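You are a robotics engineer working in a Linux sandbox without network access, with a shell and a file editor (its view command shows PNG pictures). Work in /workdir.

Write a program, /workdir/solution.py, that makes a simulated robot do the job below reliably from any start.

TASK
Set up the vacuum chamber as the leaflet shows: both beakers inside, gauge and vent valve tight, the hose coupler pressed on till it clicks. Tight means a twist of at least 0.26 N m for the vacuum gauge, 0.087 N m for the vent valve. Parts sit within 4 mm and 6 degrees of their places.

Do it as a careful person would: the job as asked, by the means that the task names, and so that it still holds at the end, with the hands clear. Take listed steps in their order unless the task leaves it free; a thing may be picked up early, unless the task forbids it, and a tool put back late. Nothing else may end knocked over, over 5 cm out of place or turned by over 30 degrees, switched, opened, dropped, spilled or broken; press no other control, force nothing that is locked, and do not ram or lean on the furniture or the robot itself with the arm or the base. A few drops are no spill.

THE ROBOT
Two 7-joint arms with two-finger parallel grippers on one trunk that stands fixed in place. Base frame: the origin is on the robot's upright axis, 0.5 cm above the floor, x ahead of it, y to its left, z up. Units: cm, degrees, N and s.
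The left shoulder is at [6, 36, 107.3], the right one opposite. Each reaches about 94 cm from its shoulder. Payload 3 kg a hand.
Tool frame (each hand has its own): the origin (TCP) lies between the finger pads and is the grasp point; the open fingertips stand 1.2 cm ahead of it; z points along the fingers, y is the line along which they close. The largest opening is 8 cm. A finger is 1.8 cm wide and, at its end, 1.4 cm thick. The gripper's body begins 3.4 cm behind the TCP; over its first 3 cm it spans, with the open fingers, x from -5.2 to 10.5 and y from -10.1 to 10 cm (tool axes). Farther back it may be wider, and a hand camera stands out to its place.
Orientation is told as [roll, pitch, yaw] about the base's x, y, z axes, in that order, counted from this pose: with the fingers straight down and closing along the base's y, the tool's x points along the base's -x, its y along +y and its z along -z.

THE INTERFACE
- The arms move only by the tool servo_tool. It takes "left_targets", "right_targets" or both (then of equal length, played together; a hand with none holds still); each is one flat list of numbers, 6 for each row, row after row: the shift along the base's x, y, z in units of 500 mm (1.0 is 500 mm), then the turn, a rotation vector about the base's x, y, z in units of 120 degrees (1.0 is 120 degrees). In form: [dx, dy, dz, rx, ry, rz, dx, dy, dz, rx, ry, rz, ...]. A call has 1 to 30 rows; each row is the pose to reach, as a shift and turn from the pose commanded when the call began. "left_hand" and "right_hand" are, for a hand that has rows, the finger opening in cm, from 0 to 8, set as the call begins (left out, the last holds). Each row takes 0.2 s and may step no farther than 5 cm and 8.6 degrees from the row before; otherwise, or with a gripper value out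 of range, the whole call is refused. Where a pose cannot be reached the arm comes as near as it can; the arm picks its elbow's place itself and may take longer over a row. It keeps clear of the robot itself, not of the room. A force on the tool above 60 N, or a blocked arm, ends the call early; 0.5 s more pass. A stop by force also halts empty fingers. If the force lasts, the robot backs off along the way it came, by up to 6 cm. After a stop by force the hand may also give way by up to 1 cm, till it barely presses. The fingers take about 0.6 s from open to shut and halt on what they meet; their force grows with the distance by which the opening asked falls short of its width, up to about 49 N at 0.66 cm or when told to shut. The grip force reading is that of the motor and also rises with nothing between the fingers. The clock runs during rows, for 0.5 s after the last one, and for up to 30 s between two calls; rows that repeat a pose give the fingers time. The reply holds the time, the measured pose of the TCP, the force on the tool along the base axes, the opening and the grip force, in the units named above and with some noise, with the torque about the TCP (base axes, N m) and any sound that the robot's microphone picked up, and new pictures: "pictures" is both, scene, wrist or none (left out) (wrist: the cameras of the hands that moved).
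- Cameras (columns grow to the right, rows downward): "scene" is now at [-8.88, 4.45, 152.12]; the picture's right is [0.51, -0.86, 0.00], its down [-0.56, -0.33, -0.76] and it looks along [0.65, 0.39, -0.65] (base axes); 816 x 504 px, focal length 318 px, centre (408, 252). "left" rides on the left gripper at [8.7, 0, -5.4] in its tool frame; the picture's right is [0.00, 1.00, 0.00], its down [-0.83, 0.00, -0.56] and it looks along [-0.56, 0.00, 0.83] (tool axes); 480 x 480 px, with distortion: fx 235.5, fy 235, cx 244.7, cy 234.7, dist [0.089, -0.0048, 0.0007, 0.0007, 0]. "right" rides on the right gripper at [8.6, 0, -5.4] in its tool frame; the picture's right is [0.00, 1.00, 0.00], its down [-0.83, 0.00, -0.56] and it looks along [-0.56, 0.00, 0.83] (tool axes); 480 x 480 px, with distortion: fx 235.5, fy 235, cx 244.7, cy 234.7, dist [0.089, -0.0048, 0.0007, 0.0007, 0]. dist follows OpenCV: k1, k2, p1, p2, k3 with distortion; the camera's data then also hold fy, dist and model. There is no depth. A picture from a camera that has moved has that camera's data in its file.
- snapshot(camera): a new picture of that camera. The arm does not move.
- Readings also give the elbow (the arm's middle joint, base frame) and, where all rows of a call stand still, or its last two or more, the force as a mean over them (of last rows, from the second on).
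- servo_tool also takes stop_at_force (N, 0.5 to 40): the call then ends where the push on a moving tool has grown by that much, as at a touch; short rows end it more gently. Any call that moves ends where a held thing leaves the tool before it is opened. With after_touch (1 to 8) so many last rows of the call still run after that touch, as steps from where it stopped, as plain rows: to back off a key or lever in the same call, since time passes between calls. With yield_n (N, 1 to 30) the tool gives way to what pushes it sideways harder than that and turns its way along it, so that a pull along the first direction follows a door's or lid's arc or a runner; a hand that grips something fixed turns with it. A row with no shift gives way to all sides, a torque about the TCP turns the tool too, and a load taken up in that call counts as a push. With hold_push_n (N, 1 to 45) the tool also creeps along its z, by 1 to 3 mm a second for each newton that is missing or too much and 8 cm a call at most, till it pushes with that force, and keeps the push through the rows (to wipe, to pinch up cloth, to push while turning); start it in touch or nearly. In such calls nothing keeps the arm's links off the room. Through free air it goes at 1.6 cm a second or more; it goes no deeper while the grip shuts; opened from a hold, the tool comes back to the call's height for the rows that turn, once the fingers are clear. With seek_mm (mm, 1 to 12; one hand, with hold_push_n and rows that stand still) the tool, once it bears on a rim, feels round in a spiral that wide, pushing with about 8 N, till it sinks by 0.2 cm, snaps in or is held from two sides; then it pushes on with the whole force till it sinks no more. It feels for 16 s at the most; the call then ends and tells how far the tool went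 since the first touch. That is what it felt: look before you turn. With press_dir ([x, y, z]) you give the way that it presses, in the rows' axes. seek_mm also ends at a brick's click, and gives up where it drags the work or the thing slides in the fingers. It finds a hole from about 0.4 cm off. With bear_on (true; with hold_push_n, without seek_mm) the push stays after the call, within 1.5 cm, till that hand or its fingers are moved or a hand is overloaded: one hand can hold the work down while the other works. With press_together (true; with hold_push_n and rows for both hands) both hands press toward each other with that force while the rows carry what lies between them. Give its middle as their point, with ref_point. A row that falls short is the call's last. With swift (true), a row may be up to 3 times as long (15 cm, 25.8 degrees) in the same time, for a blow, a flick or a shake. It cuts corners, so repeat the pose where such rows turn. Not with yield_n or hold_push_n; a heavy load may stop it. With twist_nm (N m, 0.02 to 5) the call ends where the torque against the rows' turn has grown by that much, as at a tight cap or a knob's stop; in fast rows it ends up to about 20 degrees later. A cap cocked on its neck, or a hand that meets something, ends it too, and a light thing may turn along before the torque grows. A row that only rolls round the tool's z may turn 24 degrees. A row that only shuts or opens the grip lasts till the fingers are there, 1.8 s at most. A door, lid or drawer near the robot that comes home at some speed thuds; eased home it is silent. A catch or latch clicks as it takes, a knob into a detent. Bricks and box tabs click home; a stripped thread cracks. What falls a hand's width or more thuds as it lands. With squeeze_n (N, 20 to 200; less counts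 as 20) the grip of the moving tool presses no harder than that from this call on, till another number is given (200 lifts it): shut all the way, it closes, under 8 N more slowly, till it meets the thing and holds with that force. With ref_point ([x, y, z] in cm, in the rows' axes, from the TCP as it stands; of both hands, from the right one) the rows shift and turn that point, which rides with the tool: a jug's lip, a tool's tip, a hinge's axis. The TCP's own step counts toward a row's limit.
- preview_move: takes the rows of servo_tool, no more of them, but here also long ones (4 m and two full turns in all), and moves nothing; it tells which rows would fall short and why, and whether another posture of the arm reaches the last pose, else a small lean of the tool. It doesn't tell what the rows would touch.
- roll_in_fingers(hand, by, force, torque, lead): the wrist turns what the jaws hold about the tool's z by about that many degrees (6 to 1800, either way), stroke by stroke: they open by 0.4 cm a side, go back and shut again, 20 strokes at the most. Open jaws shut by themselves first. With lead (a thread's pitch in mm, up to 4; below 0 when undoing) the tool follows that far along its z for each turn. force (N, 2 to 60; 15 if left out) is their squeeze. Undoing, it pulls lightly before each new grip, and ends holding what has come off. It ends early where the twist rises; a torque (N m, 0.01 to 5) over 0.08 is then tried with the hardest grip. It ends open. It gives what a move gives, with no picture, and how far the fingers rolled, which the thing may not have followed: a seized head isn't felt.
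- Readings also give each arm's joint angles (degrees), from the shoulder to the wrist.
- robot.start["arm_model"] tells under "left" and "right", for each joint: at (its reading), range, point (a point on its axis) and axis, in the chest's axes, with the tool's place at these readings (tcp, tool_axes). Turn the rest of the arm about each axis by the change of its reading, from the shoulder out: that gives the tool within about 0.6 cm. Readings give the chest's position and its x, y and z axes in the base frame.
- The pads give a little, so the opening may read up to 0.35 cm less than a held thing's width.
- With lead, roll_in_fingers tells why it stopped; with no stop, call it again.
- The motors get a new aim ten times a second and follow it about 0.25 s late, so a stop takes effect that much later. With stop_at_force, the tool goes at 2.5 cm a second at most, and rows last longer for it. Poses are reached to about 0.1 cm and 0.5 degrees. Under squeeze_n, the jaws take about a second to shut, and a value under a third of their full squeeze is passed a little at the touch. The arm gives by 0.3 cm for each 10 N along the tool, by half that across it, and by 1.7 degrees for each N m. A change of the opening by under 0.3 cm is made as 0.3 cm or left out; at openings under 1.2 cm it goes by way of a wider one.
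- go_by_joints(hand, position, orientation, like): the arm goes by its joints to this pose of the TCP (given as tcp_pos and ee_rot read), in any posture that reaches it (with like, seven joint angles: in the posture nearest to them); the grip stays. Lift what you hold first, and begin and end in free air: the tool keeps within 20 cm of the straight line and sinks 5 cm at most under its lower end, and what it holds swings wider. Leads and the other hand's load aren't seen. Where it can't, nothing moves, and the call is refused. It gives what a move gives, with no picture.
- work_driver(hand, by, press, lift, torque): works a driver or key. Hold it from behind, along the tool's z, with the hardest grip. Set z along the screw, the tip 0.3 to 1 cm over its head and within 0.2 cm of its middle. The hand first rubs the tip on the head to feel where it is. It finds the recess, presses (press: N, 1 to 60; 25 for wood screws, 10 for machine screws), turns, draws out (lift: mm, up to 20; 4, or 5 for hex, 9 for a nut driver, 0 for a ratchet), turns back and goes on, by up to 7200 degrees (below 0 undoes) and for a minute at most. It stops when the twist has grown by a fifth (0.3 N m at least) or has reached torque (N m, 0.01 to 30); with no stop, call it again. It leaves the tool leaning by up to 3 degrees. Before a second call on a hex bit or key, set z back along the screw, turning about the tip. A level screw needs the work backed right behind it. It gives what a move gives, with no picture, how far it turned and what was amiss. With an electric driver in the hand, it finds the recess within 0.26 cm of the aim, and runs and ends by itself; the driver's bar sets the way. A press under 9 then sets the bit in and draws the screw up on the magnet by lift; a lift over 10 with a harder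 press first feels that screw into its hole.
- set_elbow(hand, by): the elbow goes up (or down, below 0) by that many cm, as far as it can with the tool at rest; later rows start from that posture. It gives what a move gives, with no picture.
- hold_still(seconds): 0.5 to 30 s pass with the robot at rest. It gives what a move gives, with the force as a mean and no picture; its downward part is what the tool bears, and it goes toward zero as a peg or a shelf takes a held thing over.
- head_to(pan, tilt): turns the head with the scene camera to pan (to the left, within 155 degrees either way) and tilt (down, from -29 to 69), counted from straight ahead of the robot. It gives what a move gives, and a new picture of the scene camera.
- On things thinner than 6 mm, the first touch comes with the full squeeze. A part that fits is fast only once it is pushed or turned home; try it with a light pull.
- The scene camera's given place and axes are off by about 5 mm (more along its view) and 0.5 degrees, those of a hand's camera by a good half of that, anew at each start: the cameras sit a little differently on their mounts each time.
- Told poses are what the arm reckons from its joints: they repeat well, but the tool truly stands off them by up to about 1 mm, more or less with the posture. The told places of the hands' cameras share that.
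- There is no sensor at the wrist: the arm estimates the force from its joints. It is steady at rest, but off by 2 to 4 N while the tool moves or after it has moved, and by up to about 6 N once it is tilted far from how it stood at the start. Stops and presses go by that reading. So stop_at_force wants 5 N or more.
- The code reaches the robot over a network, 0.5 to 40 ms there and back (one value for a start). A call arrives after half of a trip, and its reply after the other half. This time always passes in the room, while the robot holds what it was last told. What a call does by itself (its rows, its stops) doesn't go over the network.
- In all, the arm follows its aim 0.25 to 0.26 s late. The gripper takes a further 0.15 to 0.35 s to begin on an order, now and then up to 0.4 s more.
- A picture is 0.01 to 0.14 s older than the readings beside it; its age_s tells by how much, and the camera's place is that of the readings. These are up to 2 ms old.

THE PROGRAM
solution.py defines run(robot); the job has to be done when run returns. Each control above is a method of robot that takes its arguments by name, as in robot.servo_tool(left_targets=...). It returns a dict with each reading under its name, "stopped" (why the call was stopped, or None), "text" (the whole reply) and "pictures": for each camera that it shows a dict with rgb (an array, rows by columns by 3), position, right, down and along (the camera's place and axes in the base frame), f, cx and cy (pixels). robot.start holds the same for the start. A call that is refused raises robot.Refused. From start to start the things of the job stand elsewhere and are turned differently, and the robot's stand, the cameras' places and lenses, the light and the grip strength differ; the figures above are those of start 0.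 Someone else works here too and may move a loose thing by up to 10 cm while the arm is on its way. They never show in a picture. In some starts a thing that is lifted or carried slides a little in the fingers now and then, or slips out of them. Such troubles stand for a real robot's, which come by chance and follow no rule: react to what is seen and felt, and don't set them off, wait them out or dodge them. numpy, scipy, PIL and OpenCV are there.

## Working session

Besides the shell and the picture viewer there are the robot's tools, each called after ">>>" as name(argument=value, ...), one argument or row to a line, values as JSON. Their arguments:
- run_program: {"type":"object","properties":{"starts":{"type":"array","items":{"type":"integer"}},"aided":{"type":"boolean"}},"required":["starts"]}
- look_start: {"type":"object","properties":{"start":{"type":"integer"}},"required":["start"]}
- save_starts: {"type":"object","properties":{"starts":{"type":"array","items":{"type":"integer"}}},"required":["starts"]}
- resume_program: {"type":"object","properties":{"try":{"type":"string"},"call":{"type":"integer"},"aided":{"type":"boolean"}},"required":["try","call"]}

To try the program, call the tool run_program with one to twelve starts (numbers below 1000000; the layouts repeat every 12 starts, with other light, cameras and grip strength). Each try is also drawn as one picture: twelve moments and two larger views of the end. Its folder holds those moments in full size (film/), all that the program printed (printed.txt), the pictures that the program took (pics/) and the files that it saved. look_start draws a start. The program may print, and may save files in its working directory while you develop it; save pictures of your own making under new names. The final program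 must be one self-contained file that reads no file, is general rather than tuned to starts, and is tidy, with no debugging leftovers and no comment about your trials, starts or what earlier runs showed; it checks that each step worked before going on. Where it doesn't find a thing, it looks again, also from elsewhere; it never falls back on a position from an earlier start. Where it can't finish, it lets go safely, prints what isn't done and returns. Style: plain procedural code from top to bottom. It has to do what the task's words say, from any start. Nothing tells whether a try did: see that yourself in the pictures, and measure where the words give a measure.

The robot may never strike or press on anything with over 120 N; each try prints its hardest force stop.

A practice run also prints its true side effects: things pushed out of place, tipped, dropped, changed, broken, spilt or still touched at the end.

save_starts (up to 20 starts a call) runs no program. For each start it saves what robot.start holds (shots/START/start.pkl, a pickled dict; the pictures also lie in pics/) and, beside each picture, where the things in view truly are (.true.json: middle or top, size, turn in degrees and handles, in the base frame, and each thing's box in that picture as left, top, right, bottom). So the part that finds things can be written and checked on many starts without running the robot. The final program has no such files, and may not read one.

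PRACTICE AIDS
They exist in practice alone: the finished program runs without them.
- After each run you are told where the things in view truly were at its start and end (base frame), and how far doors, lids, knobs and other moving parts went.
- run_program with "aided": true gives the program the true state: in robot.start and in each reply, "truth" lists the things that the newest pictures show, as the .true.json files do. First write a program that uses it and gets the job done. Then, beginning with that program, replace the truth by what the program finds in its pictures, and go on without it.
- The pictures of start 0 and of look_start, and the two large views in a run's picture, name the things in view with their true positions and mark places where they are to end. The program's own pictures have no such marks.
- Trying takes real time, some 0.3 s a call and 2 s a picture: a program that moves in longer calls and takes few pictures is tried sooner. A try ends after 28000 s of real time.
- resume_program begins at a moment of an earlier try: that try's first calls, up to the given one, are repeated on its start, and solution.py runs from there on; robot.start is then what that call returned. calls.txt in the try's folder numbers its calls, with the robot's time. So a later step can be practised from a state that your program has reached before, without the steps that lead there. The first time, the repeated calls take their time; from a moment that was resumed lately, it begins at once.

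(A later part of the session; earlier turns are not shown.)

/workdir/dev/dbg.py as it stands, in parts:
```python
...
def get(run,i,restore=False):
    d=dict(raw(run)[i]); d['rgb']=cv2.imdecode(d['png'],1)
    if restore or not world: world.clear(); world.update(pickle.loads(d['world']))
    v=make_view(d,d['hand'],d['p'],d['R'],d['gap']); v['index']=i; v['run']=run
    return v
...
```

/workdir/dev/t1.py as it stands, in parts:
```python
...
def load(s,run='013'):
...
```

```bash
cd /workdir/dev; cat sol/f_steps.py
```

```text
# ---------------------------------------------------------------- looking

PART_NAMES = ('gasket', 'carrier', 'pot', 'holder', 'lid', 'first beaker', 'second beaker', 'coupler', 'gauge', 'valve')
FOUND = 0.42
# For the left hand, mirrored for the right: x, y from the middle of its half, distance, yaw, lean.
SURVEY = ((70, 26, 42, 20, -18), (72, 0, 34, 0, 15), (66, -4, 30, 75, -5), (70, 4, 42, 0, -18),
          (66, -4, 30, -85, -5), (68, -2, 32, -160, -30), (70, -18, 42, -20, -18))


def look_along(hand, target, distance, yaw, lean):
    """A picture with the target in its middle; from nearer the shoulder where the arm needs that."""
    R = tool_axes(yaw, lean)
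    p = target - R @ (np.array([8.7, 0, -5.4]) + distance * np.array([-0.56, 0, 0.83]))
    return look_from(hand, p, R)


def look_from(hand, p, R):
    p = at_height(p, route(hand, (p, R), (p, R), world['load'])[1][0][2])
    nearer = p - np.arange(50)[:, None] * heading(bearing(p - SHOULDER[hand]))
    p = next((q for q in nearer if wrist_of(hand, q, R)[1] <= 70), nearer[-1])
    travel(hand, p, R, None if world['load'] else 8)
    return picture(hand)


def survey(hands, poses=SURVEY, aside=0.0):
    views = []
    for hand in hands:
        use(hand)
        for x, y, distance, yaw, lean in poses:
            target = np.array([x + aside / 2, 7 + SIDE[hand] * (25 + y + aside), world['table']])
            views.append(look_along(hand, target, distance, SIDE[hand] * yaw, lean))
    return views


def explore():
    """Finds all parts and the table, and calibrates the hand cameras on them."""
    parts, views = world['parts'], []
    for aside in (0, 7, -7):
        views += survey(HANDS, SURVEY, aside)
        world['grey'] = {hand: np.median([finger_grey(v) for v in views if v['hand'] == hand], (0, 1)) for hand in HANDS}
        for name in PART_NAMES:
            if name not in parts:
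                found = find(name, views, TABLE_AREA, ANY_HEIGHT if name in PART_NAMES[:2] else ANY_HEIGHT * (1, 1, 0.2, 1, 1, 1))
                parts.update({name: found} if found else {})
            if parts and name in ('carrier', 'lid', 'valve'):
                fit(list(parts.values()), views, ANY_HEIGHT, (6, 4, 3, 2), calibrate=True)
                world['table'] = np.median([part['p'][2] for name, part in parts.items() if name in PART_NAMES[:5]] or [world['table']])
        for name in list(parts):
            found = find(name, views, TABLE_AREA)
            if found and found['match'] > FOUND:
                parts[name] = found
            else:
                del parts[name]
        if len(parts) == len(PART_NAMES):
            map_table(views)
            trace_hose(views)
            return
    raise Unfinished('not found: ' + ', '.join(name for name in PART_NAMES if name not in parts))


def look_at(hand, part, higher=0.0):
    """Two pictures of a part from above."""
    if not world['load']:
        use(hand)
    p = at_height(middle(part), body(part)[:, 2].max() + 9 + footprint(part) + higher)
    out = bearing(p - SHOULDER[hand])
    turn = 55 if apart(p, SHOULDER[hand]) < 82 else 30
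    yaws = sorted((out - turn, out + turn), key=lambda yaw: abs(yaw - swing_and_yaw(hand, *world['aim'][hand])[1]))
    return [look_from(hand, p, tool_axes(yaw, -higher)) for yaw in yaws]


def refit(name, views, slack=ON_SUPPORT):
    """Measures a part that should be about where it was. Tells whether it is."""
    trial = dict(world['parts'][name])
    fit([trial], views, slack, (8, 6, 4, 3, 2))
    if trial['match'] > FOUND:
        world['parts'][name] = trial
    return trial['match'] > FOUND


def around(p, radius):
    return np.array([p[:2] - radius, p[:2] + radius])


def search(name, views, area):
    """Seeks a part in the pictures. The pot and what is installed in it move together."""
    parts = world['parts']
    stacked = name == 'pot' or name in world['installed']
    found = find(name, views, area, rests=[(LEVEL, (parts[name]['p'][2] - world['table']) / world['scale'])] if stacked else None)
    if not found or found['match'] < FOUND + 0.08:
        return False
    for other in ['pot'] + world['installed'] if stacked else []:
        if other != name:
            parts[other]['p'] = parts[other]['p'] + at_height(found['p'] - parts[name]['p'], 0)
    parts[name] = found
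    return True


def locate(name, hand, slack=ON_SUPPORT):
    """Measures a part from close by; where it has gone, seeks it nearby and then all over the table."""
    parts = world['parts']
    for _ in range(3):
        views = look_at(hand, parts[name])
        if refit(name, views, slack):
            return views
        near = around(middle(parts[name]), 20)
        if search(name, views, near) or search(name, views + look_at(hand, parts[name], 16), near):
            pass
        elif world['load']:
            raise Setback(f'the {name} is not where it was')
        elif not search(name, survey(HANDS), TABLE_AREA):
            break
        if not world['load'] and apart(parts[name]['p'], SHOULDER[hand]) > 85:
            hand = nearer_hand(parts[name]['p'])
        slack = ON_SUPPORT
    raise Unfinished(f'the {name} was not found')


def check_neighbours(name, views):
    """Notices loose parts beside the named one that no longer stand where they did."""
    parts = world['parts']
    for other in list(parts):
        centre = middle(parts[other])
        if (other != name and other not in world['installed'] and (other != 'pot' or 'gasket' not in world['installed'])
                and apart(centre, middle(parts[name])) < 16 + footprint(parts[other]) and len(best_views(views, centre)) > 1):
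            trial = dict(parts[other])
            fit([trial], views)
            if trial['match'] < FOUND / 2:
                search(other, views, around(centre, 13))


def measure_load(view):
    """Finds how the part now sits in the fingers."""
    name, tool = world['load'][0], (view['p'], view['R'])
    best = dict(world['parts'][name])
    fit([best], [view], np.array([0.05, 0.03, 0.05, 0.5, 0.7, 0.5]), (5, 4, 3, 2), tool)
    if best['match'] < 0.7:
        firm = best['match']
        for drop in (0, 0.4, 0.8, 1.3):
            for pitch in (0, -6, 6, -14, 14, -25, 25):
                turn, trial = rot(pitch * tool[1][:, 1]), dict(world['parts'][name])
                trial['p'], trial['R'] = tool[0] + turn @ (trial['p'] - tool[0]) - drop * Z, turn @ trial['R']
                fit([trial], [view], np.array([0.3, 0.03, 0.3, 2, 4, 2]), (12, 8, 5, 3, 2), tool)
                if trial['match'] > max(best['match'], firm + 0.1):
                    best = trial
    if best['match'] < 0.3:
        raise Setback(f'the {name} does not sit in the fingers as it should')
    world['parts'][name] = best
    world['load'] = name, relative(tool, pose_of(best))


# ---------------------------------------------------------------- taking and setting down

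def take(plan, views):
    """Closes the fingers on a part, after a last look from just above it."""
    hand, name, parts = plan['hand'], plan['name'], world['parts']
    before = dict(parts[name])
    p, R = plan['grasp']
    use(hand)
    travel(hand, at_height(p, max(p[2] + 4, body(before)[:, 2].max() + 3)), R, plan['opening'])
    view, trial = picture(hand), dict(before)
    fit([trial], [view], np.array([0.5, 0.5, 0.02, 0.2, 0.2, 3]), (10, 6, 4, 2))
    if trial['match'] < 0.3 or length(middle(trial) - middle(before)) > 0.5:
        raise Setback(f'the {name} has moved')
    refit(name, views + [view], np.array([0.3, 0.3, 0.05, 0.3, 0.3, 3]))
    p, R = compose(pose_of(parts[name]), relative(pose_of(before), plan['grasp']))
    p[2] = max(p[2], plan['grasp'][0][2] - 0.05)
    if correct(hand, p, R, step=0.4, stop_at_force=10):
        raise Setback(f'the fingers met something beside the {name}')
    stay(hand, 8, opening=0, squeeze_n=SQUEEZE.get(before['kind'], 200))
    if not -0.55 < reading(hand, 'finger_gap') - plan['width'] < 0.3 or reading(hand, 'finger_gap') < 0.1:
        stay(hand, 4, opening=plan['opening'])
        raise Setback(f'the fingers did not close on the {name}')
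    world['load'] = name, relative(measured(hand), pose_of(parts[name]))


def let_go(hand):
    world['load'] = None
    stay(hand, 5, opening=min(reading(hand, 'finger_gap') + 1.1, 8))
    shift(hand, 4 * Z, step=1.0)


def bring_to(hand, p, R, **options):
    """Moves the held part to a nearby pose."""
    return correct(hand, *compose((p, R), relative(world['load'][1], (0 * Z, LEVEL))), **options)


def lower(hand, p, R, tolerance, feel=0.0):
    """Lowers the held part till it is borne, trying beside its place where it lands too high. Tells whether it is down."""
    part = world['parts'][world['load'][0]]
    ahead, across = heading(bearing(world['aim'][hand][1][:, 1]) + 90), heading(bearing(world['aim'][hand][1][:, 1]))
    pattern = [(0, 0), (1, 0), (-1, 0), (0, 1), (0, -1), (2, 0), (-2, 0), (1, 1), (-1, -1), (1, -1), (-1, 1), (3, 0), (-3, 0)]
    for a, b in pattern if feel else pattern[:1]:
        place = p + feel * (a * ahead + b * across)
        bring_to(hand, at_height(place, part['p'][2]), R, step=0.5)
        if part['p'][2] - p[2] < 2.5 or not shift(hand, (p[2] + 2 - part['p'][2]) * Z, step=0.5, stop_at_force=9):
            shift(hand, (p[2] - 0.9 - part['p'][2]) * Z, step=0.15, stop_at_force=7)
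        if part['p'][2] - p[2] < tolerance + 0.5:
            move(hand, at_height(world['aim'][hand][0], measured(hand)[0][2] - 0.25), step=0.2)
        if part['p'][2] - p[2] < tolerance:
            return True
        shift(hand, 1.2 * Z, step=0.5)
    return False


def carry(plan, base=None):
    """Carries the held part over its goal. Gives the goal, measured anew where it belongs to a base."""
    hand, name, parts = plan['hand'], plan['name'], world['parts']
    p, R = plan['goal']
    shift(hand, 2 * Z, step=0.5)
    below = obstacles(name)
    below = below[apart(below, p) < footprint(parts[name]) + 1.5]
    hover = max(below[:, 2].max(initial=0) - p[2], 0.5) + 1.5
    tool_p, tool_R = plan['release']
    if base:
        offset = relative(pose_of(parts[base]), (p, R))
        aside = (2 + 1.1 * footprint(parts[name])) * unit(tool_R[:, 1] * np.sign(tool_R[:, 1] @ (SHOULDER[hand] - tool_p)))
        views = [look_from(hand, tool_p + aside + (hover + 3) * Z, tool_R)]
        measure_load(views[0])
        if not refit(base, views, np.array([1, 1, 0.02, 0.2, 0.2, 2])):
            views = locate(base, hand)
        p, R = compose(pose_of(parts[base]), offset)
    travel(hand, *compose((p + hover * Z, R), relative(world['load'][1], (0 * Z, LEVEL))))
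    view = picture(hand)
    measure_load(view)
    if base:
        refit(base, views + [view], np.array([0.3, 0.3, 0.05, 0.2, 0.2, 2]))
        p, R = compose(pose_of(parts[base]), offset)
    bring_to(hand, p + hover * Z, R, step=0.5, turn=4)
    return p, R


def put_aside(name, views, away_from=None):
    """Moves a part to a free place of the table from where it can be brought to its seat."""
    part = world['parts'][name]
    for R0, height in SHAPES[part['kind']]['rests']:
        plan = first_in_reach(transfers(name, resting_goals(part, R0, height, placing_hands(name), away_from), final=False))
        if plan:
            take(plan, views)
            lower(plan['hand'], *carry(plan), 0.5)
            let_go(plan['hand'])
            return
    raise Setback(f'there is no way to take the {name}')


def recover():
    """After a setback: sets down what the hand still holds, and raises the hand."""
    hand = world['hand']
    for _ in range(3):
        try:
            if world['load'] and world['load'][0] != 'pot':
                part = world['parts'][world['load'][0]]
                places, room, _ = table_spots(part, 2.0)
                costs = 6 / np.minimum(room, 12) + np.maximum(apart(places, SHOULDER[hand]) - 70, 0) + apart(places, part['p']) / 30
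                p, R = measured(hand)
                p = at_height(p + places[np.argmin(costs)] - middle(part), p[2] + world['table'] - body(part)[:, 2].min())
                travel(hand, p + 4 * Z, R)
                shift(hand, -5 * Z, step=0.3, stop_at_force=8)
            let_go(hand)
            return
        except Setback:
            continue


def attempts(step, *arguments, tries=8):
    """Repeats a step till it tells that its work is done."""
    reason = 'it did not come right'
    for _ in range(tries):
        try:
            if step(*arguments):
                return
        except Setback as setback:
            reason = str(setback)
            print('Trying again:', reason)
            recover()
    raise Unfinished(reason)


# ---------------------------------------------------------------- the steps of the job

# For each kind of part: what it goes on, the places there, how high it may stand over them, the step when feeling for them.
SEATS = {
    'carrier': ('pot', [POT_FLOOR * Z], 0.4, 0.25),
    'beaker': ('carrier', [SOCKET_FLOOR * Z + side * SOCKET * X for side in (-1, 1)], 0.45, 0.2),
    'gasket': ('pot', [(POT_RIM - GASKET_SKIRT) * Z], 0.4, 0.15),
    'lid': ('gasket', [GASKET_SKIRT * Z], 0.3, 0.2),
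    'gauge': ('lid', [(BAR_TOP - 0.55) * Z], 0.3, 0.12),
    'valve': ('lid', [(BAR_TOP - 0.65) * Z - PORT_SPACING * X], 0.3, 0.12),
    'coupler': ('lid', [NIPPLE_FOOT * Z + PORT_SPACING * X], 0.6, 0.12),
}


def free_seats(name):
    parts, kind = world['parts'], world['parts'][name]['kind']
    base, offsets = SEATS[kind][:2]
    seats = [parts[base]['p'] + world['scale'] * parts[base]['R'] @ offset for offset in offsets]
    twins = [parts[other]['p'] for other in world['installed'] if parts[other]['kind'] == kind and other != name]
    return [seat for seat in seats if all(apart(seat, twin) > 3 for twin in twins)]


def seat_goals(name):
    """The lid's bar goes in line with the beakers, its nipple to the right; the coupler's barb keeps toward the pump."""
    parts, kind = world['parts'], world['parts'][name]['kind']
    if kind == 'carrier':
        spins = [(-90, 0), (90, 0)]
    elif kind == 'lid':
        spins = [(wrap(bearing(parts['first beaker']['p'] - parts['second beaker']['p']) + 90, 180) - 90, 0)]
    elif kind == 'coupler':
        spins = [(world['barb'] + turn, abs(turn + 20) / 60) for turn in range(-75, 31, 15)]
    else:
        spins = [(spin, 0) for spin in ALL_ROUND]
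    return [(seat, rot(spin * Z), cost) for seat in free_seats(name) for spin, cost in spins]


def seated(name):
    part = world['parts'][name]
    fitting = part['kind'] in ('gauge', 'valve')
    errors = [(apart(part['p'], seat), part['p'][2] - seat[2]) for seat in free_seats(name)]
    sideways, above = min(errors)
    return (sideways < (0.6 if part['kind'] == 'beaker' else 0.35) and -0.8 < above < 0.35
            and angle_between(part['R'][:, 2], Z) < (10 if fitting else 5 if part['kind'] in ('beaker', 'coupler') else 2))


def placing_hands(name):
    """The hands that are best placed to set the part into its seat."""
    kind, points = world['parts'][name]['kind'], obstacles(name)
    p, lean = free_seats(name)[0] + UPRIGHT_GRIPS[kind][0][0] * Z, 45 * (kind in ('gauge', 'valve'))
    costs = {hand: min(spot_cost(hand, p, tool_axes(yaw, lean), 4, points) for yaw in ALL_ROUND) for hand in HANDS}
    return [hand for hand in HANDS if costs[hand] <= min(costs.values()) + 1]


def slide_pot():
    parts, riders = world['parts'], list(world['installed'])
    views = locate('pot', nearer_hand(parts['pot']['p']))
    check_neighbours('pot', views)
    plan = first_in_reach(transfers('pot', pot_goals()))
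    if not plan:
        raise Setback('there is no way to slide the pot')
    take(plan, views)
    start = parts['pot']['p']
    try:
        if shift(plan['hand'], at_height(plan['goal'][0] - start, 0.1), step=0.5, stop_at_force=30):
            raise Setback('the pot met something')
    finally:
        parts['pot']['p'], parts['pot']['R'] = at_height(parts['pot']['p'], start[2]), LEVEL
        for name in riders:
            parts[name]['p'] = parts[name]['p'] + parts['pot']['p'] - start
    let_go(plan['hand'])
    views = locate('pot', plan['hand'])
    for name in riders:
        refit(name, views)


def bring_pot_near(hands, easy, bearable):
    """One round of bringing the pot within the hands' reach, or of clearing its way. Tells whether it is near enough."""
    parts = world['parts']

    def attainable(*left_out):
        goals = pot_goals(*left_out)
        return goals[0][0] if goals else parts['pot']['p']

    now, best = pot_cost(parts['pot']['p'], hands), pot_cost(attainable(), hands)
    if now <= easy or now <= min(bearable, best + 2):
        return True
    if best <= bearable:
        slide_pot()
    else:
        loose = [name for name, _ in JOB[:-1] if name not in world['installed']]
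        name = min(loose, key=lambda name: pot_cost(attainable(name), hands) + footprint(parts[name]) / 4)
        put_aside(name, locate(name, nearer_hand(parts[name]['p'])), (attainable(name) * 2 + parts['pot']['p']) / 3)
    return False


def press_home(hand):
    """Pushes the coupler straight down, ever harder, till it clicks."""
    free = reading(hand, 'ft_force') * (1, 1, 0)
    for _ in range(24):
        force = reading(hand, 'ft_force')
        if force[2] > 50:
            break
        shift(hand, 0.008 * (force - free) * (1, 1, 0) - (0.4 if force[2] < 35 else 0.15) * Z, step=0.15)
        if any(sound in world['reply']['text'] for sound in ('snap', 'click')):
            world['clicked'] = True
            break
    move(hand, *measured(hand), step=0.4)


def place_part(name):
    """One round of bringing a part to its place. Tells whether it is there."""
    parts, kind = world['parts'], world['parts'][name]['kind']
    base, _, tolerance, feel = SEATS[kind]
    likely = transfers(name, seat_goals(name)) or picks(parts[name], HANDS)
    views = locate(name, likely[0]['hand'] if likely else nearer_hand(parts[name]['p']), ANY_POSE if parts[name].get('set') else ON_SUPPORT)
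    if seated(name) and (kind != 'coupler' or world['clicked']):
        return True
    check_neighbours(name, views)
    plan = first_in_reach(transfers(name, seat_goals(name)))
    if not plan:
        put_aside(name, views)
        return False
    take(plan, views)
    hand = plan['hand']
    if not lower(hand, *carry(plan, base), tolerance, feel):
        raise Setback(f'the {name} did not go into its place')
    if kind == 'coupler':
        press_home(hand)
    let_go(hand)
    parts[name]['set'] = True
    views = locate(name, hand, ANY_POSE)
    if kind not in ('gasket', 'lid'):
        refit(base, views)
    return seated(name) and (kind != 'coupler' or world['clicked'])


def twist_tight(hand, torque):
    """Turns on in small steps while bearing down on the lid. Tells whether the twist shows that the fitting is tight."""
    p, R = world['aim'][hand]
    move(hand, p - 0.6 * Z, step=0.3)
    twists = []
    for turn in range(1, 9):
        move(hand, p - 0.6 * Z, rot(-turn * Z) @ R)
        twists.append(reading(hand, 'ft_torque')[2])
        if twists[-1] > torque or (turn > 3 and twists[-1] < 0.2):
            break
    move(hand, p, measured(hand)[1], step=0.3)
    return twists[-1] > torque or min(twists[-4:]) > 0.7 * torque


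def turn_fitting(hand, p, yaw, end, pace, torque):
    """One stroke with the fitting in the fingers. Gives the yaw that was reached and whether the fitting is tight."""
    move(hand, p - 0.3 * Z, step=0.3)
    for _ in range(10):
        stopped = move(hand, p - 0.3 * Z, tool_axes(max(end, yaw - min(95, 28 * pace))), turn=pace, twist_nm=0.35)
        tight = (stopped or reading(hand, 'ft_torque')[2] > 0.3) and twist_tight(hand, torque)
        yaw += wrap(bearing(-measured(hand)[1][:, 0]) - yaw)
        if tight or yaw < end + 2:
            break
    return yaw, tight


def screw_in(name, torque):
    """Screws the fitting that stands in its port tight, stroke by stroke. Tells whether it is."""
    parts = world['parts']
    hand = nearer_hand(parts[name]['p'])
    views = locate(name, hand, ANY_POSE)
    refit('lid', views)
    if not seated(name):
        return False
    part = parts[name]
    height, width = world['scale'] * np.array(UPRIGHT_GRIPS[name][0][:2])
    p = at_height(free_seats(name)[0], part['p'][2] + height)
    centre = middle_yaw(hand, p)
    if name == 'gauge':
        end, opening = centre - 90, 6.4
    else:
        end, opening = centre - 50 + wrap(bearing(parts['lid']['R'][:, 0]) - centre, 180), width + 0.8
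    for count in range(10 if name == 'gauge' else 17):
        start = end + (20 + (bearing(part['R'][:, 0]) - end - 20) % 180 if name == 'gauge' else 100)
        if count:
            move(hand, p, tool_axes(start))
        else:
            travel(hand, p + 4 * Z, tool_axes(start), opening)
            if move(hand, p, step=0.4, stop_at_force=10):
                raise Setback(f'the fingers met something beside the {name}')
        stay(hand, 8, opening=0, squeeze_n=200)
        if abs(reading(hand, 'finger_gap') - width) > 0.5:
            raise Setback(f'the fingers did not close on the {name}')
        p = at_height((p + measured(hand)[0]) / 2, p[2])
        pace = 5 if part.get('turned', 0) + start - end < 950 else 1.5
        yaw, tight = turn_fitting(hand, p, start, end, pace, torque)
        p = p - (start - yaw) / 360 * 0.11 * Z
        part.update(p=p - height * Z, R=rot(yaw * Z), turned=part.get('turned', 0) + start - yaw)
        move(hand, p, measured(hand)[1], step=0.3)
        stay(hand, 5, opening=opening)
        if tight:
            break
    shift(hand, 4 * Z, step=1.0)
    views = locate(name, hand, ANY_POSE)
    refit('lid', views)
    return tight and seated(name)


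def fit_fitting(name, torque):
    return (seated(name) or place_part(name)) and screw_in(name, torque)


JOB = (('carrier', None), ('first beaker', None), ('second beaker', None), ('gasket', None), ('lid', None),
       ('gauge', 0.6), ('valve', 0.4), ('coupler', None))

# Before these steps: the hands that have to reach the pot, and the pot_cost that is easy and that is bearable.
POT_REACH = {'carrier': (['left'], 7, 14), 'first beaker': (['left'], 4, 5), 'gasket': (HANDS, 2, 6)}


def run(robot):
    world.update(robot=robot, reply=robot.start, parts={}, installed=[], load=None, hand='left', clicked=False,
                 table=74.0, scale=1.0, mount={hand: np.zeros(6) for hand in HANDS}, hose=np.empty((0, 3)))
    world['aim'] = {hand: measured(hand) for hand in HANDS}
    try:
        explore()
        world['barb'] = bearing(world['parts']['coupler']['R'][:, 0])
        for name, torque in JOB:
            if name in POT_REACH:
                attempts(bring_pot_near, *POT_REACH[name])
            if torque:
                attempts(fit_fitting, name, torque)
            else:
                attempts(place_part, name)
            world['installed'].append(name)
        print('The chamber is set up.')
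    except (Unfinished, Setback) as trouble:
        print(f'Stopped: {trouble}. Not done:', ', '.join(name for name, _ in JOB if name not in world['installed']))
        recover()
    for hand in HANDS:
        park(hand)
```

```bash
cd /workdir/dev; cat sol/z_debug.py; cat lg; cat dbg.py; ls ../runs | tail -15; nproc
```

```text
# ======== development only
import pickle, traceback, sys, time as _time
np.set_printoptions(precision=2, suppress=True, linewidth=200)
_D = dict(views=[], calls=0, truth={}, depth=0, snaps=[])
_NAMES={'vacuum pot':'pot','cup carrier':'carrier','silicone beaker':'beaker','rim gasket':'gasket','chamber lid':'lid','vacuum gauge':'gauge','vent valve':'valve','hose coupler':'coupler','fittings holder':'holder'}
_CEN={'pot':5.25,'carrier':4.5,'beaker':4,'gasket':.8,'lid':3,'gauge':3.65,'valve':2.4,'coupler':2,'holder':1.8}
_LOG=[]
_LIMIT=1500
class _TimeUp(Exception): pass
def _log(*a):
    with open('log.txt','a') as f: f.write('%4d %5.0f '%(_D['calls'],world['reply']['time'])+' '*_D['depth']+' '.join(str(x) for x in a)+'\n')
def _err(name):
    part=world['parts'][name]; c=part['p']+part['R']@(_CEN[part['kind']]*Z+(.6*Y if part['kind']=='coupler' else 0))
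    ts=_D['truth'].get(part['kind'])
    s='%s c%s y%d t%.1f m%d'%(name,c,bearing(part['R'][:,0]),angle_between(part['R'][:,2],Z),100*part.get('match',0))
    if ts:
        t=min(ts,key=lambda t:length(t['centre']-c)); s+=' | err %s y%s t%s'%(c-t['centre'],t['yaw'],t['tilt'])
    return s
class _Robot:
    def __init__(s,r): s.r=r; s.start=r.start; s.Refused=r.Refused
    def __getattr__(s,n):
        def f(**k):
            if world['reply']['time']-s.start['time']>_LIMIT or _time.time()-_D['t0']>_LIMIT*2.4: raise _TimeUp()
            r=getattr(s.r,n)(**k); _D['calls']+=n!='preview_move'
            new={}
            for t in r.get('truth') or []:
                if t['name'] in _NAMES: new.setdefault(_NAMES[t['name']],[]).append(t)
            _D['truth'].update(new)
            if n=='preview_move':
                if 'fall short' in r['text']: _log('PREVIEW',r['text'][:130])
            else:
                h='left' if 'left_targets' in k else 'right'
                with open('trace.txt','a') as f: f.write('%d %.1f (%d) %s n%d %s p%s r%s F%s T%s g%s %s\n'%(_D['calls'],r['time'],_time.time()-_D['t0'],h[0],len(k.get(h+'_targets',[]))//6,{a:(round(b,2) if isinstance(b,float) else b) for a,b in k.items() if 'targets' not in a} or '',r[h+'_tcp_pos'],r[h+'_ee_rot'],r[h+'_ft_force'],r[h+'_ft_torque'],r[h+'_finger_gap'],(r['stopped'] or '')[:18]))
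                extra=[l[:110] for l in r['text'].split('\n') if l.startswith('heard') or 'out of reach' in l]
                if r['stopped'] or extra: _log('!',(r['stopped'] or '')[:70],extra or '',r[h+'_tcp_pos'],'F',r[h+'_ft_force'],'Tz',r[h+'_ft_torque'][2])
            return r
        return f
def _wrap(n,after=None,before=None):
    g=globals(); f=g[n]
    def w(*a,**k):
        if before: _log(n,before(*a,**k))
        _D['depth']+=1
        try: r=f(*a,**k)
        except (Setback,Unfinished) as e:
            _log(n,'RAISED',e); raise
        finally: _D['depth']-=1
        if after: _log(n,'->',after(r,*a,**k))
        return r
    g[n]=w
def _plan(p):
    if not p: return None
    f=lambda q:'%s yaw %d lean %d'%(q[0],swing_and_yaw(p['hand'],*q)[1],angle_between(q[1][:,2],-Z))
    return '%s %s w%.1f o%.1f %s => %s cost %.1f/%.1f'%(p['hand'],p['name'],p['width'],p['opening'],f(p['grasp']),f(p['release']),p['cost'],p['total'])
def _keep(v,hand):
    d={k:x for k,x in v.items() if k not in('image','free','rgb')}; d['png']=cv2.imencode('.png',v['rgb'],[cv2.IMWRITE_PNG_COMPRESSION,3])[1]; d['call']=_D['calls']; d['truth']=world['reply'].get('truth')
    d['world']=pickle.dumps({k:x for k,x in world.items() if k not in('robot','reply')}); _D['views'].append(d); v['index']=len(_D['views'])-1
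    return v
_picture=picture
def picture(hand): return _keep(_picture(hand),hand)
_wrap('explore',lambda r:'T %.2f scale %.3f '%(world['table'],world['scale'])+''.join('\n      '+_err(n) for n in world['parts']))
_wrap('first_in_reach',lambda r,plans:'%s of %d'%(_plan(r),len(plans)))
_wrap('refit',lambda r,n,views,*a:'%s v%s %s'%(r,[v.get('index') for v in views],_err(n)))
_wrap('search',lambda r,n,*a:'%s %s'%(r,_err(n)))
_wrap('measure_load',lambda r,v:'v%s hold %s %s '%(v['index'],world['load'][1][0],rotvec(world['load'][1][1]))+_err(world['load'][0]))
_wrap('take',lambda r,p,v:'gap %s hold %s %s'%(reading(p['hand'],'finger_gap'),world['load'][1][0],rotvec(world['load'][1][1])))
_wrap('lower',lambda r,h,p,*a:'%s off %s F %s '%(r,world['parts'][world['load'][0]]['p']-p,reading(h,'ft_force'))+_err(world['load'][0]))
_wrap('twist_tight',lambda r,h,t:r)
_wrap('turn_fitting',lambda r,h,p,yaw,*a:'%s by %d'%(r[1],yaw-r[0]))
_wrap('seated',lambda r,n:'%s %s'%(r,[world['parts'][n]['p']-s for s in free_seats(n)]))
_wrap('press_home',lambda r,h:world['clicked'])
for _n in ('place_part','screw_in','slide_pot','put_aside','bring_pot_near'): _wrap(_n,lambda r,*a,**k:r,lambda *a,**k:a[0] if a else '')
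_wrap('recover',None,lambda:world['load'] and world['load'][0])
_run=run
def run(robot):
    t0=_time.process_time(); _D['t0']=_time.time()
    try: _run(_Robot(robot))
    except Exception: _log(traceback.format_exc()); print(traceback.format_exc()[-200:])
    [pickle.dump(_D['views'][i:i+60],open('views%d.pkl'%(i//60),'wb')) for i in range(0,len(_D['views']),60)]
    print('cpu %.0f s, real %.0f s, %d pictures'%(_time.process_time()-t0,_time.time()-_D['t0'],len(_D['views'])))
#!/bin/sh
# lg run start from to
awk -v a=${3:-0} -v b=${4:-99999} '$1+0>=a && $1+0<=b' /workdir/runs/$1_start$2/log.txt | tr -s ' ' | sed 's/\[ /[/g; s/ \]/]/g' | cut -c1-${5:-190}
import pickle,glob,sys,copy,time
exec(open('/workdir/dev/lib.py').read())
from zoom import sheet
np.set_printoptions(precision=2,suppress=True,linewidth=200)
_C={}
def raw(run):
    if run not in _C:
        d=glob.glob('/workdir/runs/%s_start%s'%tuple(run.split(':')))[0]
        _C[run]=[v for f in sorted(glob.glob(d+'/views*.pkl')) for v in pickle.load(open(f,'rb'))]
    return _C[run]
def get(run,i,restore=False):
    d=dict(raw(run)[i]); d['rgb']=cv2.imdecode(d['png'],1)
    if restore or not world: world.clear(); world.update(pickle.loads(d['world']))
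    v=make_view(d,d['hand'],d['p'],d['R'],d['gap']); v['index']=i; v['run']=run
    return v
def draw(v,parts=(),size=400,at=None,half=6):
    im=(255*(v['rgb'][:,:,::-1]/255.)**.7).astype(np.uint8)
    c,s=np.array([240.,240]),size/480
    if at is not None:
        c=project(v,np.array(at,float)); s=size/2/(half*v['f']/length(at-v['position']))
    im=cv2.warpAffine(im,np.array([[s,0,size/2-s*c[0]],[0,s,size/2-s*c[1]]]),(size,size),flags=cv2.INTER_CUBIC)
    for part,col in zip(parts,[(0,255,255),(255,0,255),(0,255,0),(255,255,0)]*3):
        P,_,_,_,seen=outline_in(v,part)
        for q in (project(v,P[seen])-c)*s+size/2: cv2.circle(im,(int(q[0]),int(q[1])),1,col,-1)
    cv2.putText(im,'%s v%d'%(v['run'],v['index']),(3,14),0,.5,(0,255,255)); return im
def truth(v,word): return [t for t in v['truth'] or [] if word in t['name']]
def drawfit(v,part,size=400,half=None):
    at=middle(part); half=half or footprint(part)*1.5+1
    im=draw(v,[],size,at,half); c=project(v,at); s=size/2/(half*v['f']/length(at-v['position']))
    e=find_edges(v,part,unhidden(v,part,[o for n,o in world['parts'].items() if n!=part['name']]),2)
    if e:
        for q,sh,w in zip((project(v,e[0])-c)*s+size/2,e[2],e[3]): cv2.circle(im,(int(q[0]),int(q[1])),2,(0,0,255) if w<.2 else (0,255,0) if abs(sh)<1 else (0,255,255),-1)
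    cv2.putText(im,'m%d'%(100*part['match']),(3,30),0,.5,(0,255,255)); return im
if __name__=='__main__':
    ims=[]
    for a in sys.argv[2:]:
        run,idx,*names=a.split('/')
        for i in idx.split(','):
            v=get(run,int(i),True); ims.append(draw(v,[p for n,p in world['parts'].items() if any(k in n for k in names)],int(sys.argv[1])))
    sheet(ims,1600//int(sys.argv[1]))
015_start7
016_start7
017_start7
018_start48
018_start49
018_start50
018_start51
018_start52
018_start53
018_start54
018_start55
018_start56
018_start57
018_start58
018_start59
2
```

View /workdir/start0/pics/000_scene.png

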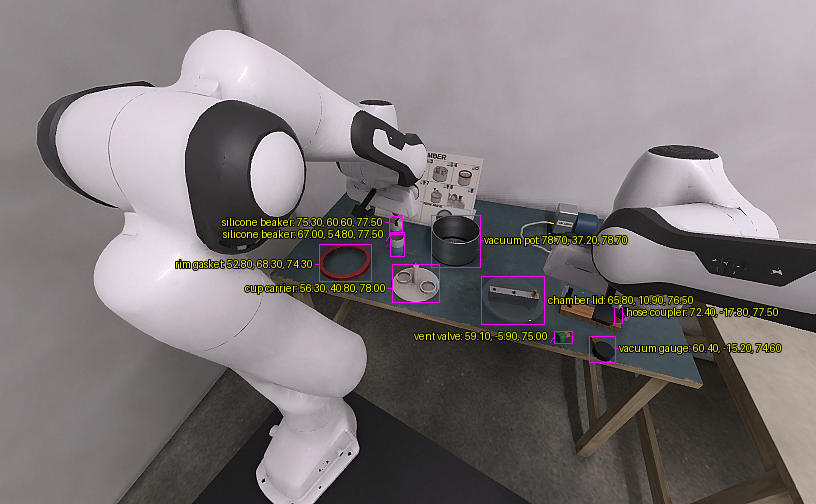

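```bash
cd /workdir/dev; cat bench.py calib.py v2.py t9.py t7.py; ls ../runs/018_start50; ./lg 018 56 0 99999 150 | awk 'NR>12' | grep -v refit | tail -75
```

```text
from dbg import *
import re,dbg
from collections import defaultdict
NAMES={'pot':'vacuum pot','carrier':'cup carrier','beaker':'silicone beaker','gasket':'rim gasket','lid':'chamber lid','gauge':'vacuum gauge','valve':'vent valve','coupler':'hose coupler','holder':'fittings holder'}
CEN={'pot':5.25,'carrier':4.5,'beaker':4,'gasket':.8,'lid':3,'gauge':3.65,'valve':2.4,'coupler':2,'holder':1.8}
def centre(part): return part['p']+part['R']@(CEN[part['kind']]*Z+(.6*Y if part['kind']=='coupler' else 0))
def err(part,v):
    ts=truth(v,NAMES[part['kind']])
    if not ts: return None,None
    t=min(ts,key=lambda t:length(t['centre']-centre(part))); return centre(part)-t['centre'],t
def refits(run):
    seen=set()
    for l in open(glob.glob('/workdir/runs/%s_start%s'%tuple(run.split(':')))[0]+'/log.txt'):
        m=re.search(r'refit -> (\w+) v(\[.*?\]) ([a-z ]+) c\[',l)
        if m and len(eval(m[2]))<3 and (m[2],m[3]) not in seen: seen.add((m[2],m[3])); yield eval(m[2]),m[3]
def bench(runs):
    rng=np.random.default_rng(0); P=defaultdict(list); N=defaultdict(list)
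    for run in runs:
        for idx,name in refits(run):
            get(run,idx[-1],True); views=[get(run,i) for i in idx]; part=world['parts'][name]
            e,t=err(part,views[-1])
            if e is None or length(e)>.7 or abs(t['tilt']-angle_between(part['R'][:,2],Z))>7: continue
            if part['kind'] in('lid','carrier') and abs(wrap(bearing(part['R'][:,0])-t['yaw'],180))>4: continue
            trial=dict(part); fit([trial],views,ON_SUPPORT if length(e)<.25 else ANY_POSE,(8,6,4,3,2)); e=err(trial,views[-1])[0]
            P[part['kind']].append((trial['match'],np.hypot(*e[:2]),run[4:]+str(idx[-1:])))
            trial=dict(part); trial['p']=trial['p']+heading(rng.uniform(0,360))*rng.uniform(1.5,7); fit([trial],views,ON_SUPPORT,(8,6,4,3,2))
            if length(err(trial,views[-1])[0])>.6: N[part['kind']].append(trial['match'])
        dbg._C.clear()
    for k in P:
        A=np.array([p[:2] for p in P[k]]); print('%8s'%k,len(A),np.percentile(A[:,0],[0,3,10,50]),'neg',np.percentile(N[k],[50,90,100]),'xy',np.percentile(A[:,1],[50,90,100]),*[p[2] for p in sorted(P[k])[:3]])
if __name__=='__main__': bench(['018:%d'%s for s in range(48,60) if s!=51])
from bench import *
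import dbg
LAB=[]
_ring,_line=dbg.ring,dbg.line
def tag(o,label):
    LAB.append(label); return (o[0],o[1]*(1+len(LAB)*1e-5))+o[2:]
dbg.ring=lambda c,r,col,n,fr=LEVEL:tag(_ring(c,r,col,n,fr),'O%.2f@%.2f'%(r,c[2] if fr is LEVEL else c[1]))
dbg.line=lambda a,b,i,col,n,seen=True:tag(_line(a,b,i,col,n,seen),'|%.1f-%.1f'%(a[2],b[2]) if abs(a[2]-b[2])>.01 else '-%d'%n)
R=defaultdict(list)
for run in ['018:%d'%s for s in range(48,60) if s!=51]:
    prev=None
    for i in range(14,len(raw(run))):
        v=get(run,i,True); load=world['load'] and world['load'][0]
        for name,part in world['parts'].items():
            if part['kind'] not in sys.argv[1:] or (name==load and prev==load): continue
            e,t=err(part,v)
            if e is None or length(e)>.25 or abs(t['tilt']-angle_between(part['R'][:,2],Z))>1.6 or length(middle(part)-v['position'])>33: continue
            if part['kind'] in('lid','carrier') and abs(wrap(bearing(part['R'][:,0])-t['yaw'],180))>1.5: continue
            part=dict(part,p=part['p']-e); LAB.clear(); P,al=outline_in(v,part)[:2]; lab=[LAB[int(round((l-1)/1e-5))-1] for l in length(al)]
            ed=find_edges(v,part,unhidden(v,part,[o for n,o in world['parts'].items() if n!=name]),4)
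            if not ed: continue
            for q,g,sh,w in zip(*ed):
                R[part['kind'],name==load,lab[np.argmin(length(P-q))]].append((sh/length(g),w))
        prev=load
    dbg._C.clear()
last=None
for k in sorted(R):
    A=np.array(R[k]); good=A[A[:,1]>.3,0]
    if k[:2]!=last: print('\n'+k[0],'HELD' if k[1] else '',end=': ')
    last=k[:2]
    if len(good)>10: print('%s %+.2f~%.2f(%d%%)'%(k[2],np.median(good),np.subtract(*np.percentile(good,[75,25]))/1.35,100*len(good)/len(A)),end='  ')
from dbg import *
ims=[]
for a in sys.argv[1:]:
    run,i,n=a.split('/'); v=get(run,int(i),True); p=dict([p for k,p in world['parts'].items() if n in k][0])
    fit([p],[v],np.array([.1,.1,.1,.2,.2,.5])); ims.append(drawfit(v,p))
sheet(ims,4)
import pickle,time,copy,sys
exec(open('lib.py').read())
np.set_printoptions(precision=0,suppress=True,linewidth=200)
W=pickle.load(open('worlds.pkl','rb'))
def pl(p):
    if not p: return 'NONE'
    f=lambda q:'y%d l%d'%(swing_and_yaw(p['hand'],*q)[1],angle_between(q[1][:,2],-Z))
    return '%s %s>%s %.1f/%.1f'%(p['hand'][0],f(p['grasp']),f(p['release']),p['cost'],p['total'])
def dry(verbose=True):
    parts=world['parts']; out=[]
    world['barb'] = bearing(world['parts']['coupler']['R'][:, 0])
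    out.append('pot %s'%parts['pot']['p'][:2])
    for name,_ in JOB:
        if name == 'gasket' or (name in ('carrier', 'first beaker', 'second beaker') and apart(parts['pot']['p'], SHOULDER['left']) > 76):
            g=pot_goals(); P=transfers('pot',g)
            if P:
                d=P[0]['goal'][0]-parts['pot']['p']
                for n in ['pot']+world['installed']: parts[n]['p']=parts[n]['p']+d
                out.append('SLIDE %s %s'%(pl(P[0]),parts['pot']['p'][:2]))
            else: out.append('noslide(%d)'%len(g))
        for k in range(3):
            P=transfers(name,seat_goals(name))
            if P: break
            part=parts[name]; Q=[]
            for R0,h in SHAPES[part['kind']]['rests']:
                Q=Q or transfers(name,resting_goals(part,R0,h,[h for h in HANDS if apart(parts['pot']['p'],SHOULDER[h])<77 and (name!='valve' or h=='left')] or HANDS),final=False)
            out.append('ASIDE %s %s'%(name,pl(Q and Q[0])))
            if not Q: break
            part['p'],part['R']=Q[0]['goal']
        out.append('%s %s'%(name[:5],pl(P and P[0])))
        parts[name]['p'],parts[name]['R']=P[0]['goal'] if P else seat_goals(name)[0][:2]
        world['installed'].append(name)
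    return out
if __name__=='__main__':
  for s,w in W.items():
    world.clear(); world.update(copy.deepcopy(w)); world['installed']=[]; t0=time.time()
    print(s%12,' | '.join(dry()),'%.0fs'%(time.time()-t0))
import t1,pickle,time
from t1 import *
exec(open('lib.py').read()); t1.world=world; 
for n in ('make_view','finger_grey'): setattr(t1,n,globals()[n])
W={}; ims=[]
for s in STARTS:
    views,tr=t1.load(s)
    world.update(installed=[],load=None,table=74.0,hose=np.array([[90.,0,88]]))
    globals()['survey']=lambda *a:list(views)
    t0=time.time(); explore(); W[s]={k:v for k,v in world.items()}
    print(s,'%.0f'%(time.time()-t0),[int(100*p['match']) for p in world['parts'].values()],len(world['edge']),world['hose'][[0,12,24,47]].ravel())
    pl=map_places(TABLE_AREA,world['table']+2); im=colour_map(views,pl,'white'); im=cv2.cvtColor((255*im).astype(np.uint8),cv2.COLOR_GRAY2BGR)
    px=lambda P:np.round((P[:,:2]-TABLE_AREA[0])/CELL).astype(np.int32)[:,::-1]
    cv2.polylines(im,[px(world['edge'])],True,(0,255,0)); cv2.polylines(im,[px(world['hose'])],False,(0,0,255))
    for q in px(obstacles('coupler')): cv2.circle(im,tuple(int(x) for x in q),0,(255,128,0))
    ims.append(im[::-1,::-1])
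pickle.dump(W,open('worlds.pkl','wb'))
cv2.imwrite('../pics/m.png',np.vstack([np.hstack(ims[i:i+3]) for i in range(0,12,3)]))
calls.txt
film
film.png
log.txt
pics
printed.txt
solution.py
trace.txt
views0.pkl
views1.pkl
 259 574 lower -> True off [0.09 0.07 -0.09] F [1.6 0.9 4.1] gauge c[64.38 4.59 74.32] y-30 t90.2 m58 | err [0.08 0.09 -0.08] y-31.0 t89
 261 577 put_aside -> None
 261 577 place_part -> False
 261 577 seated -> False [array([0.52, -14.54, -12.69])]
 261 577 place_part gauge
 267 594 seated -> False [array([0.56, -14.62, -12.69])]
 267 594 first_in_reach -> left gauge w5.0 o7.2 [63.7 3.61 75.05] yaw -122 lean 45 => [66.06 22.93 91.81] yaw -119 lean 45 cost 1.7/2.4 of 12
 272 610 take -> gap 4.88 hold [2.92 -0.02 3.94] [-100.56 -101.14 41.71]
 276 620 measure_load -> v76 hold [3.34 -0.27 3.63] [-97.12 -95.18 43.24] gauge c[59.84 25.87 97.76] y-29 t6.1 m46 | err [0.04 0.07 0.06] y-30.0 t4
 279 625 measure_load -> v77 hold [3.35 -0.29 3.66] [-97.12 -95.08 43.11] gauge c[65.77 22.29 94.88] y-29 t0.3 m48 | err [-0.03 0.09 -0.02] y-30.0 t7
 283 628 ! stopped in row 14 (left hand): the force on the tool changed by as muc [66.1, 22.94, 92.45] F [0.4, -0.6, 2.2] Tz 0.04
 287 634 ! stopped in row 12 (left hand): the force on the tool changed by as muc [66.29, 23.15, 92.13] F [-1.1, -1.6, 3.1] Tz 0.15
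 288 638 lower -> True off [0.15 0.17 0.15] F [-0.3 0.1 7.7] gauge c[65.89 22.52 90.86] y-29 t0.4 m48 | err [-0.01 0.12 -0.04] y-30.0 t6
 294 652 seated -> True [array([0.03, -0.06, -0.12])]
 294 652 place_part -> True
 294 652 screw_in gauge
 298 658 seated -> True [array([0.02, -0.06, -0.15])]
 305 674 turn_fitting -> False by 117
 313 695 turn_fitting -> False by 179
 321 716 turn_fitting -> False by 180
 329 740 turn_fitting -> False by 180
 337 761 turn_fitting -> False by 180
 348 800 turn_fitting -> False by 179
 356 821 ! stopped in row 17 (left hand): the torque grew by the amount asked; th [65.86, 22.5, 92.56] F [0.0, 0.6, 3.1] Tz 0.01
 360 829 twist_tight -> True
 360 829 turn_fitting -> True by 64
 367 840 seated -> True [array([-0. , -0.07, -0.5])]
 367 840 screw_in -> True
 367 840 seated -> False [array([-3.41, -41.64, -12.14])]
 367 840 place_part valve
 371 849 seated -> False [array([-3.37, -41.45, -12.14])]
 371 849 first_in_reach -> left valve w3.0 o5.2 [58.77 -14.85 75.07] yaw -151 lean 34 => [65.64 28.79 90.95] yaw -89 lean 54 cost 1.4/2.0 of 12
 376 867 take -> gap 2.85 hold [3.18 -0.04 2.46] [-94.34 -94.07 48.82]
 380 876 measure_load -> v87 hold [3.22 0.09 2.13] [-93.16 -94.36 51.21] valve c[60.18 28.82 101.87] y0 t1.9 m36 | err [0.08 0.22 0.17] y90.0 t0
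 383 881 measure_load -> v88 hold [3.47 0.11 1.86] [-88.94 -90.56 55.38] valve c[65.74 28.8 97.31] y0 t6.0 m44 | err [0.04 0.4 0.11] y90.0 t2
 387 886 ! stopped in row 12 (left hand): the force on the tool changed by as muc [65.66, 28.69, 91.58] F [-1.4, -0.5, 0.1] Tz 0.21
 391 892 ! stopped in row 10 (left hand): the force on the tool changed by as muc [65.7, 28.74, 91.57] F [-1.3, -0.9, 1.1] Tz 0.16
 395 897 ! stopped in row 10 (left hand): the force on the tool changed by as muc [65.7, 28.53, 91.6] F [-0.8, -1.2, 1.0] Tz 0.14
 399 902 ! stopped in row 9 (left hand): the force on the tool changed by as much [65.91, 28.57, 91.59] F [-0.6, -0.4, 3.0] Tz 0.18
 403 907 ! stopped in row 10 (left hand): the force on the tool changed by as muc [65.64, 28.7, 91.58] F [-0.4, 0.4, 1.6] Tz 0.22
 407 912 ! stopped in row 12 (left hand): the force on the tool changed by as muc [65.72, 28.93, 91.26] F [-1.6, -0.7, 1.9] Tz 0.2
 408 916 lower -> True off [0.03 0.24 0.21] F [-3. 1.3 2.8] valve c[65.74 28.85 89.52] y0 t0.3 m44 | err [0.04 0.25 0.02] y90.0 t5
 415 930 seated -> True [array([-0.05, 0.11, 0.06])]
 415 930 place_part -> True
 415 930 screw_in valve
 419 937 seated -> True [array([-0.07, 0.13, 0.03])]
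 426 952 turn_fitting -> False by 99
 433 966 turn_fitting -> False by 99
 440 981 turn_fitting -> False by 99
 447 996 turn_fitting -> False by 99
 454 1011 turn_fitting -> False by 99
 461 1026 turn_fitting -> False by 99
 468 1040 turn_fitting -> False by 99
 475 1055 turn_fitting -> False by 99
 482 1070 turn_fitting -> False by 99
 490 1094 turn_fitting -> False by 99
 498 1117 ! stopped in row 2 (left hand): the torque grew by the amount asked; the [65.91, 28.6, 91.01] F [0.5, 0.8, 2.1] Tz -0.02
 502 1121 twist_tight -> True
 502 1121 turn_fitting -> True by 84
 509 1133 seated -> True [array([-0.05, 0.03, -0.25])]
 509 1133 screw_in -> True
 509 1133 place_part coupler
 514 1145 seated -> False [array([4.62, -44.21, -12.64])]
 514 1145 first_in_reach -> right coupler w2.1 o4.3 [70.31 -27.61 78.71] yaw 22 lean 11 => [65.69 16.6 91.35] yaw 22 lean 11 cost 2.8/4.4 of 12
 519 1160 take -> gap 2.07 hold [0.69 0.1 3.26] [140.98 -99.11 -14.7]
 522 1167 measure_load -> v98 hold [0.56 -0.09 3.31] [142.37 -100.37 -17.44] coupler c[68.43 11.79 100.03] y-87 t2.7 m47 | err [0.23 -0.01 0.03] y-87.
 525 1171 measure_load -> v99 hold [0.56 -0.09 3.32] [142.34 -100.34 -17.42] coupler c[66.34 16.48 97.] y-87 t0.5 m52 | err [0.14 -0.02 -0.] y-87.0 t2
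 529 1175 ! stopped in row 6 (right hand): the force on the tool changed by as muc [65.55, 16.28, 93.14] F [0.8, 1.4, 1.6] Tz 0.29
 533 1180 ! stopped in row 6 (right hand): the force on the tool changed by as muc [65.46, 16.27, 93.14] F [0.6, 1.3, 1.3] Tz 0.27
 537 1184 ! stopped in row 19 (right hand): the force on the tool changed by as mu [65.74, 16.34, 91.5] F [1.1, 1.7, 1.0] Tz 0.15
 538 1189 lower -> True off [0.16 0.08 0.16] F [0.8 1.7 3.6] coupler c[66.46 16.49 90.12] y-87 t0.2 m52 | err [0.16 -0.01 -0.08] y-86.0 t2
 544 1195 ! ['heard: snap'] [65.73, 16.45, 91.31] F [-4.9, -2.4, 36.1] Tz 0.08
 545 1198 press_home -> True
 551 1209 seated -> True [array([0.09, 0.06, -0.05])]
 551 1209 place_part -> True
```

```bash
cd /workdir/dev; cat v1.py slides.py; python3 - <<'E'
import pickle
L=pickle.load(open('loads018.pkl','rb'))
print(type(L),len(L)); print(L[0] if isinstance(L,list) else list(L.items())[0])
from dbg import *
v=get('018:56',76,True); print([t for t in v['truth'] if 'gauge' in t['name']])
E
python3 calib.py beaker gasket gauge valve coupler
```

```text
from dbg import *
L=[]
for s in range(48,60):
    run='018:%d'%s; prev=None
    for i,d in enumerate(raw(run)):
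        w=pickle.loads(d['world']); n=w['load'] and w['load'][0]
        if n: L.append((run,i,n.split()[-1],n!=prev))
        prev=n
pickle.dump(L,open('loads018.pkl','wb'))
ims=[]
for kind,cnt in (('valve',10),('gauge',10),('coupler',5)):
    for run,i,k,first in [l for l in L if l[2]==kind and l[3]][:cnt]:
        v=get(run,i,True); p=world['parts'][kind]
        ims.append(draw(v,[p],320,p['p']+p['R'][:,2]*{'valve':2.6,'gauge':4.2,'coupler':2.3}[kind],{'valve':3,'gauge':4.6,'coupler':3}[kind]))
sheet(ims,5)
from bench import *
import dbg
for d in sorted(glob.glob('../runs/%s_start*'%sys.argv[1])):
    run=sys.argv[1]+':'+d.split('start')[1]; prev=None; out=[]
    for i in range(14,len(raw(run))):
        r=raw(run)[i]; w=pickle.loads(r['world']); load=w['load'] and w['load'][0]
        if load:
            if load!=prev: hold=w['load'][1]
            part=dict(w['parts'][load]); part['p'],part['R']=compose((r['p'],r['R']),hold)
            e,t=err(part,r)
            if e is not None:
                dt=t['tilt']-angle_between(part['R'][:,2],Z)
                if length(e)>.27 or abs(dt)>2.5: out.append('v%d %s tool%s dt%.0f'%(i,part['kind'],np.round(-e@r['R'],1),dt))
        prev=load
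    print(run,' | '.join(out)); dbg._C.clear()
<class 'list'> 171
('018:48', 17, 'carrier', True)
[{'name': 'vacuum gauge', 'centre': [59.8, 25.8, 97.7], 'size': [5.0, 2.2, 7.3], 'yaw': -30.0, 'tilt': 4, 'foot_top_z': [93.9, 101.6]}]

beaker : O2.03@0.00 +0.09~0.14(63%)  O2.35@4.45 +0.01~0.06(64%)  O2.48@8.00 +0.05~0.07(99%)  O2.60@8.00 -0.06~0.07(97%)  |0.5-7.5 -0.02~0.08(99%)  
beaker HELD: O2.03@0.00 +0.11~0.07(95%)  O2.35@4.45 +0.04~0.04(98%)  O2.48@8.00 +0.06~0.05(100%)  O2.60@8.00 -0.09~0.05(50%)  |0.5-7.5 -0.02~0.06(100%)  
coupler : -4 -0.01~0.10(76%)  O1.00@4.00 +0.01~0.07(99%)  O1.05@2.05 +0.07~0.06(100%)  |0.2-1.8 +0.04~0.12(100%)  |2.2-3.8 +0.02~0.09(100%)  
coupler HELD: O1.00@4.00 -0.01~0.08(100%)  O1.05@2.05 +0.10~0.06(100%)  |0.2-1.8 +0.02~0.17(100%)  
gasket : O7.80@1.00 -0.09~0.13(96%)  O7.80@1.60 -0.01~0.06(99%)  O9.30@0.00 +0.05~0.08(99%)  O9.30@1.60 +0.06~0.06(99%)  
gasket HELD: O9.30@0.00 +0.08~0.02(100%)  
gauge : -4 +0.04~0.08(97%)  O0.52@0.00 +0.07~0.09(94%)  O2.50@-1.10 +0.04~0.09(93%)  O2.50@1.10 +0.04~0.08(98%)  |0.2-0.8 -0.02~0.13(90%)  |1.1-2.2 -0.07~0.13(75%)  
gauge HELD: O0.52@0.00 +0.08~0.03(90%)  O2.50@-1.10 +0.11~0.07(98%)  O2.50@1.10 -0.00~0.08(94%)  |0.2-0.8 +0.01~0.03(100%)  |1.1-2.2 -0.00~0.04(76%)  
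valve : O0.34@0.00 +0.07~0.10(99%)  O1.38@4.80 +0.00~0.09(99%)  O1.50@3.20 +0.06~0.10(88%)  |0.2-0.8 +0.02~0.09(97%)  |1.1-2.2 +0.01~0.10(95%)  |3.4-4.5 -0.00~0.09(99%)  
valve HELD: O0.34@0.00 +0.12~0.09(100%)  O1.38@4.80 +0.05~0.07(100%)  O1.50@3.20 +0.07~0.06(61%)  |0.2-0.8 +0.05~0.09(100%)  |1.1-2.2 -0.02~0.09(100%)  
```

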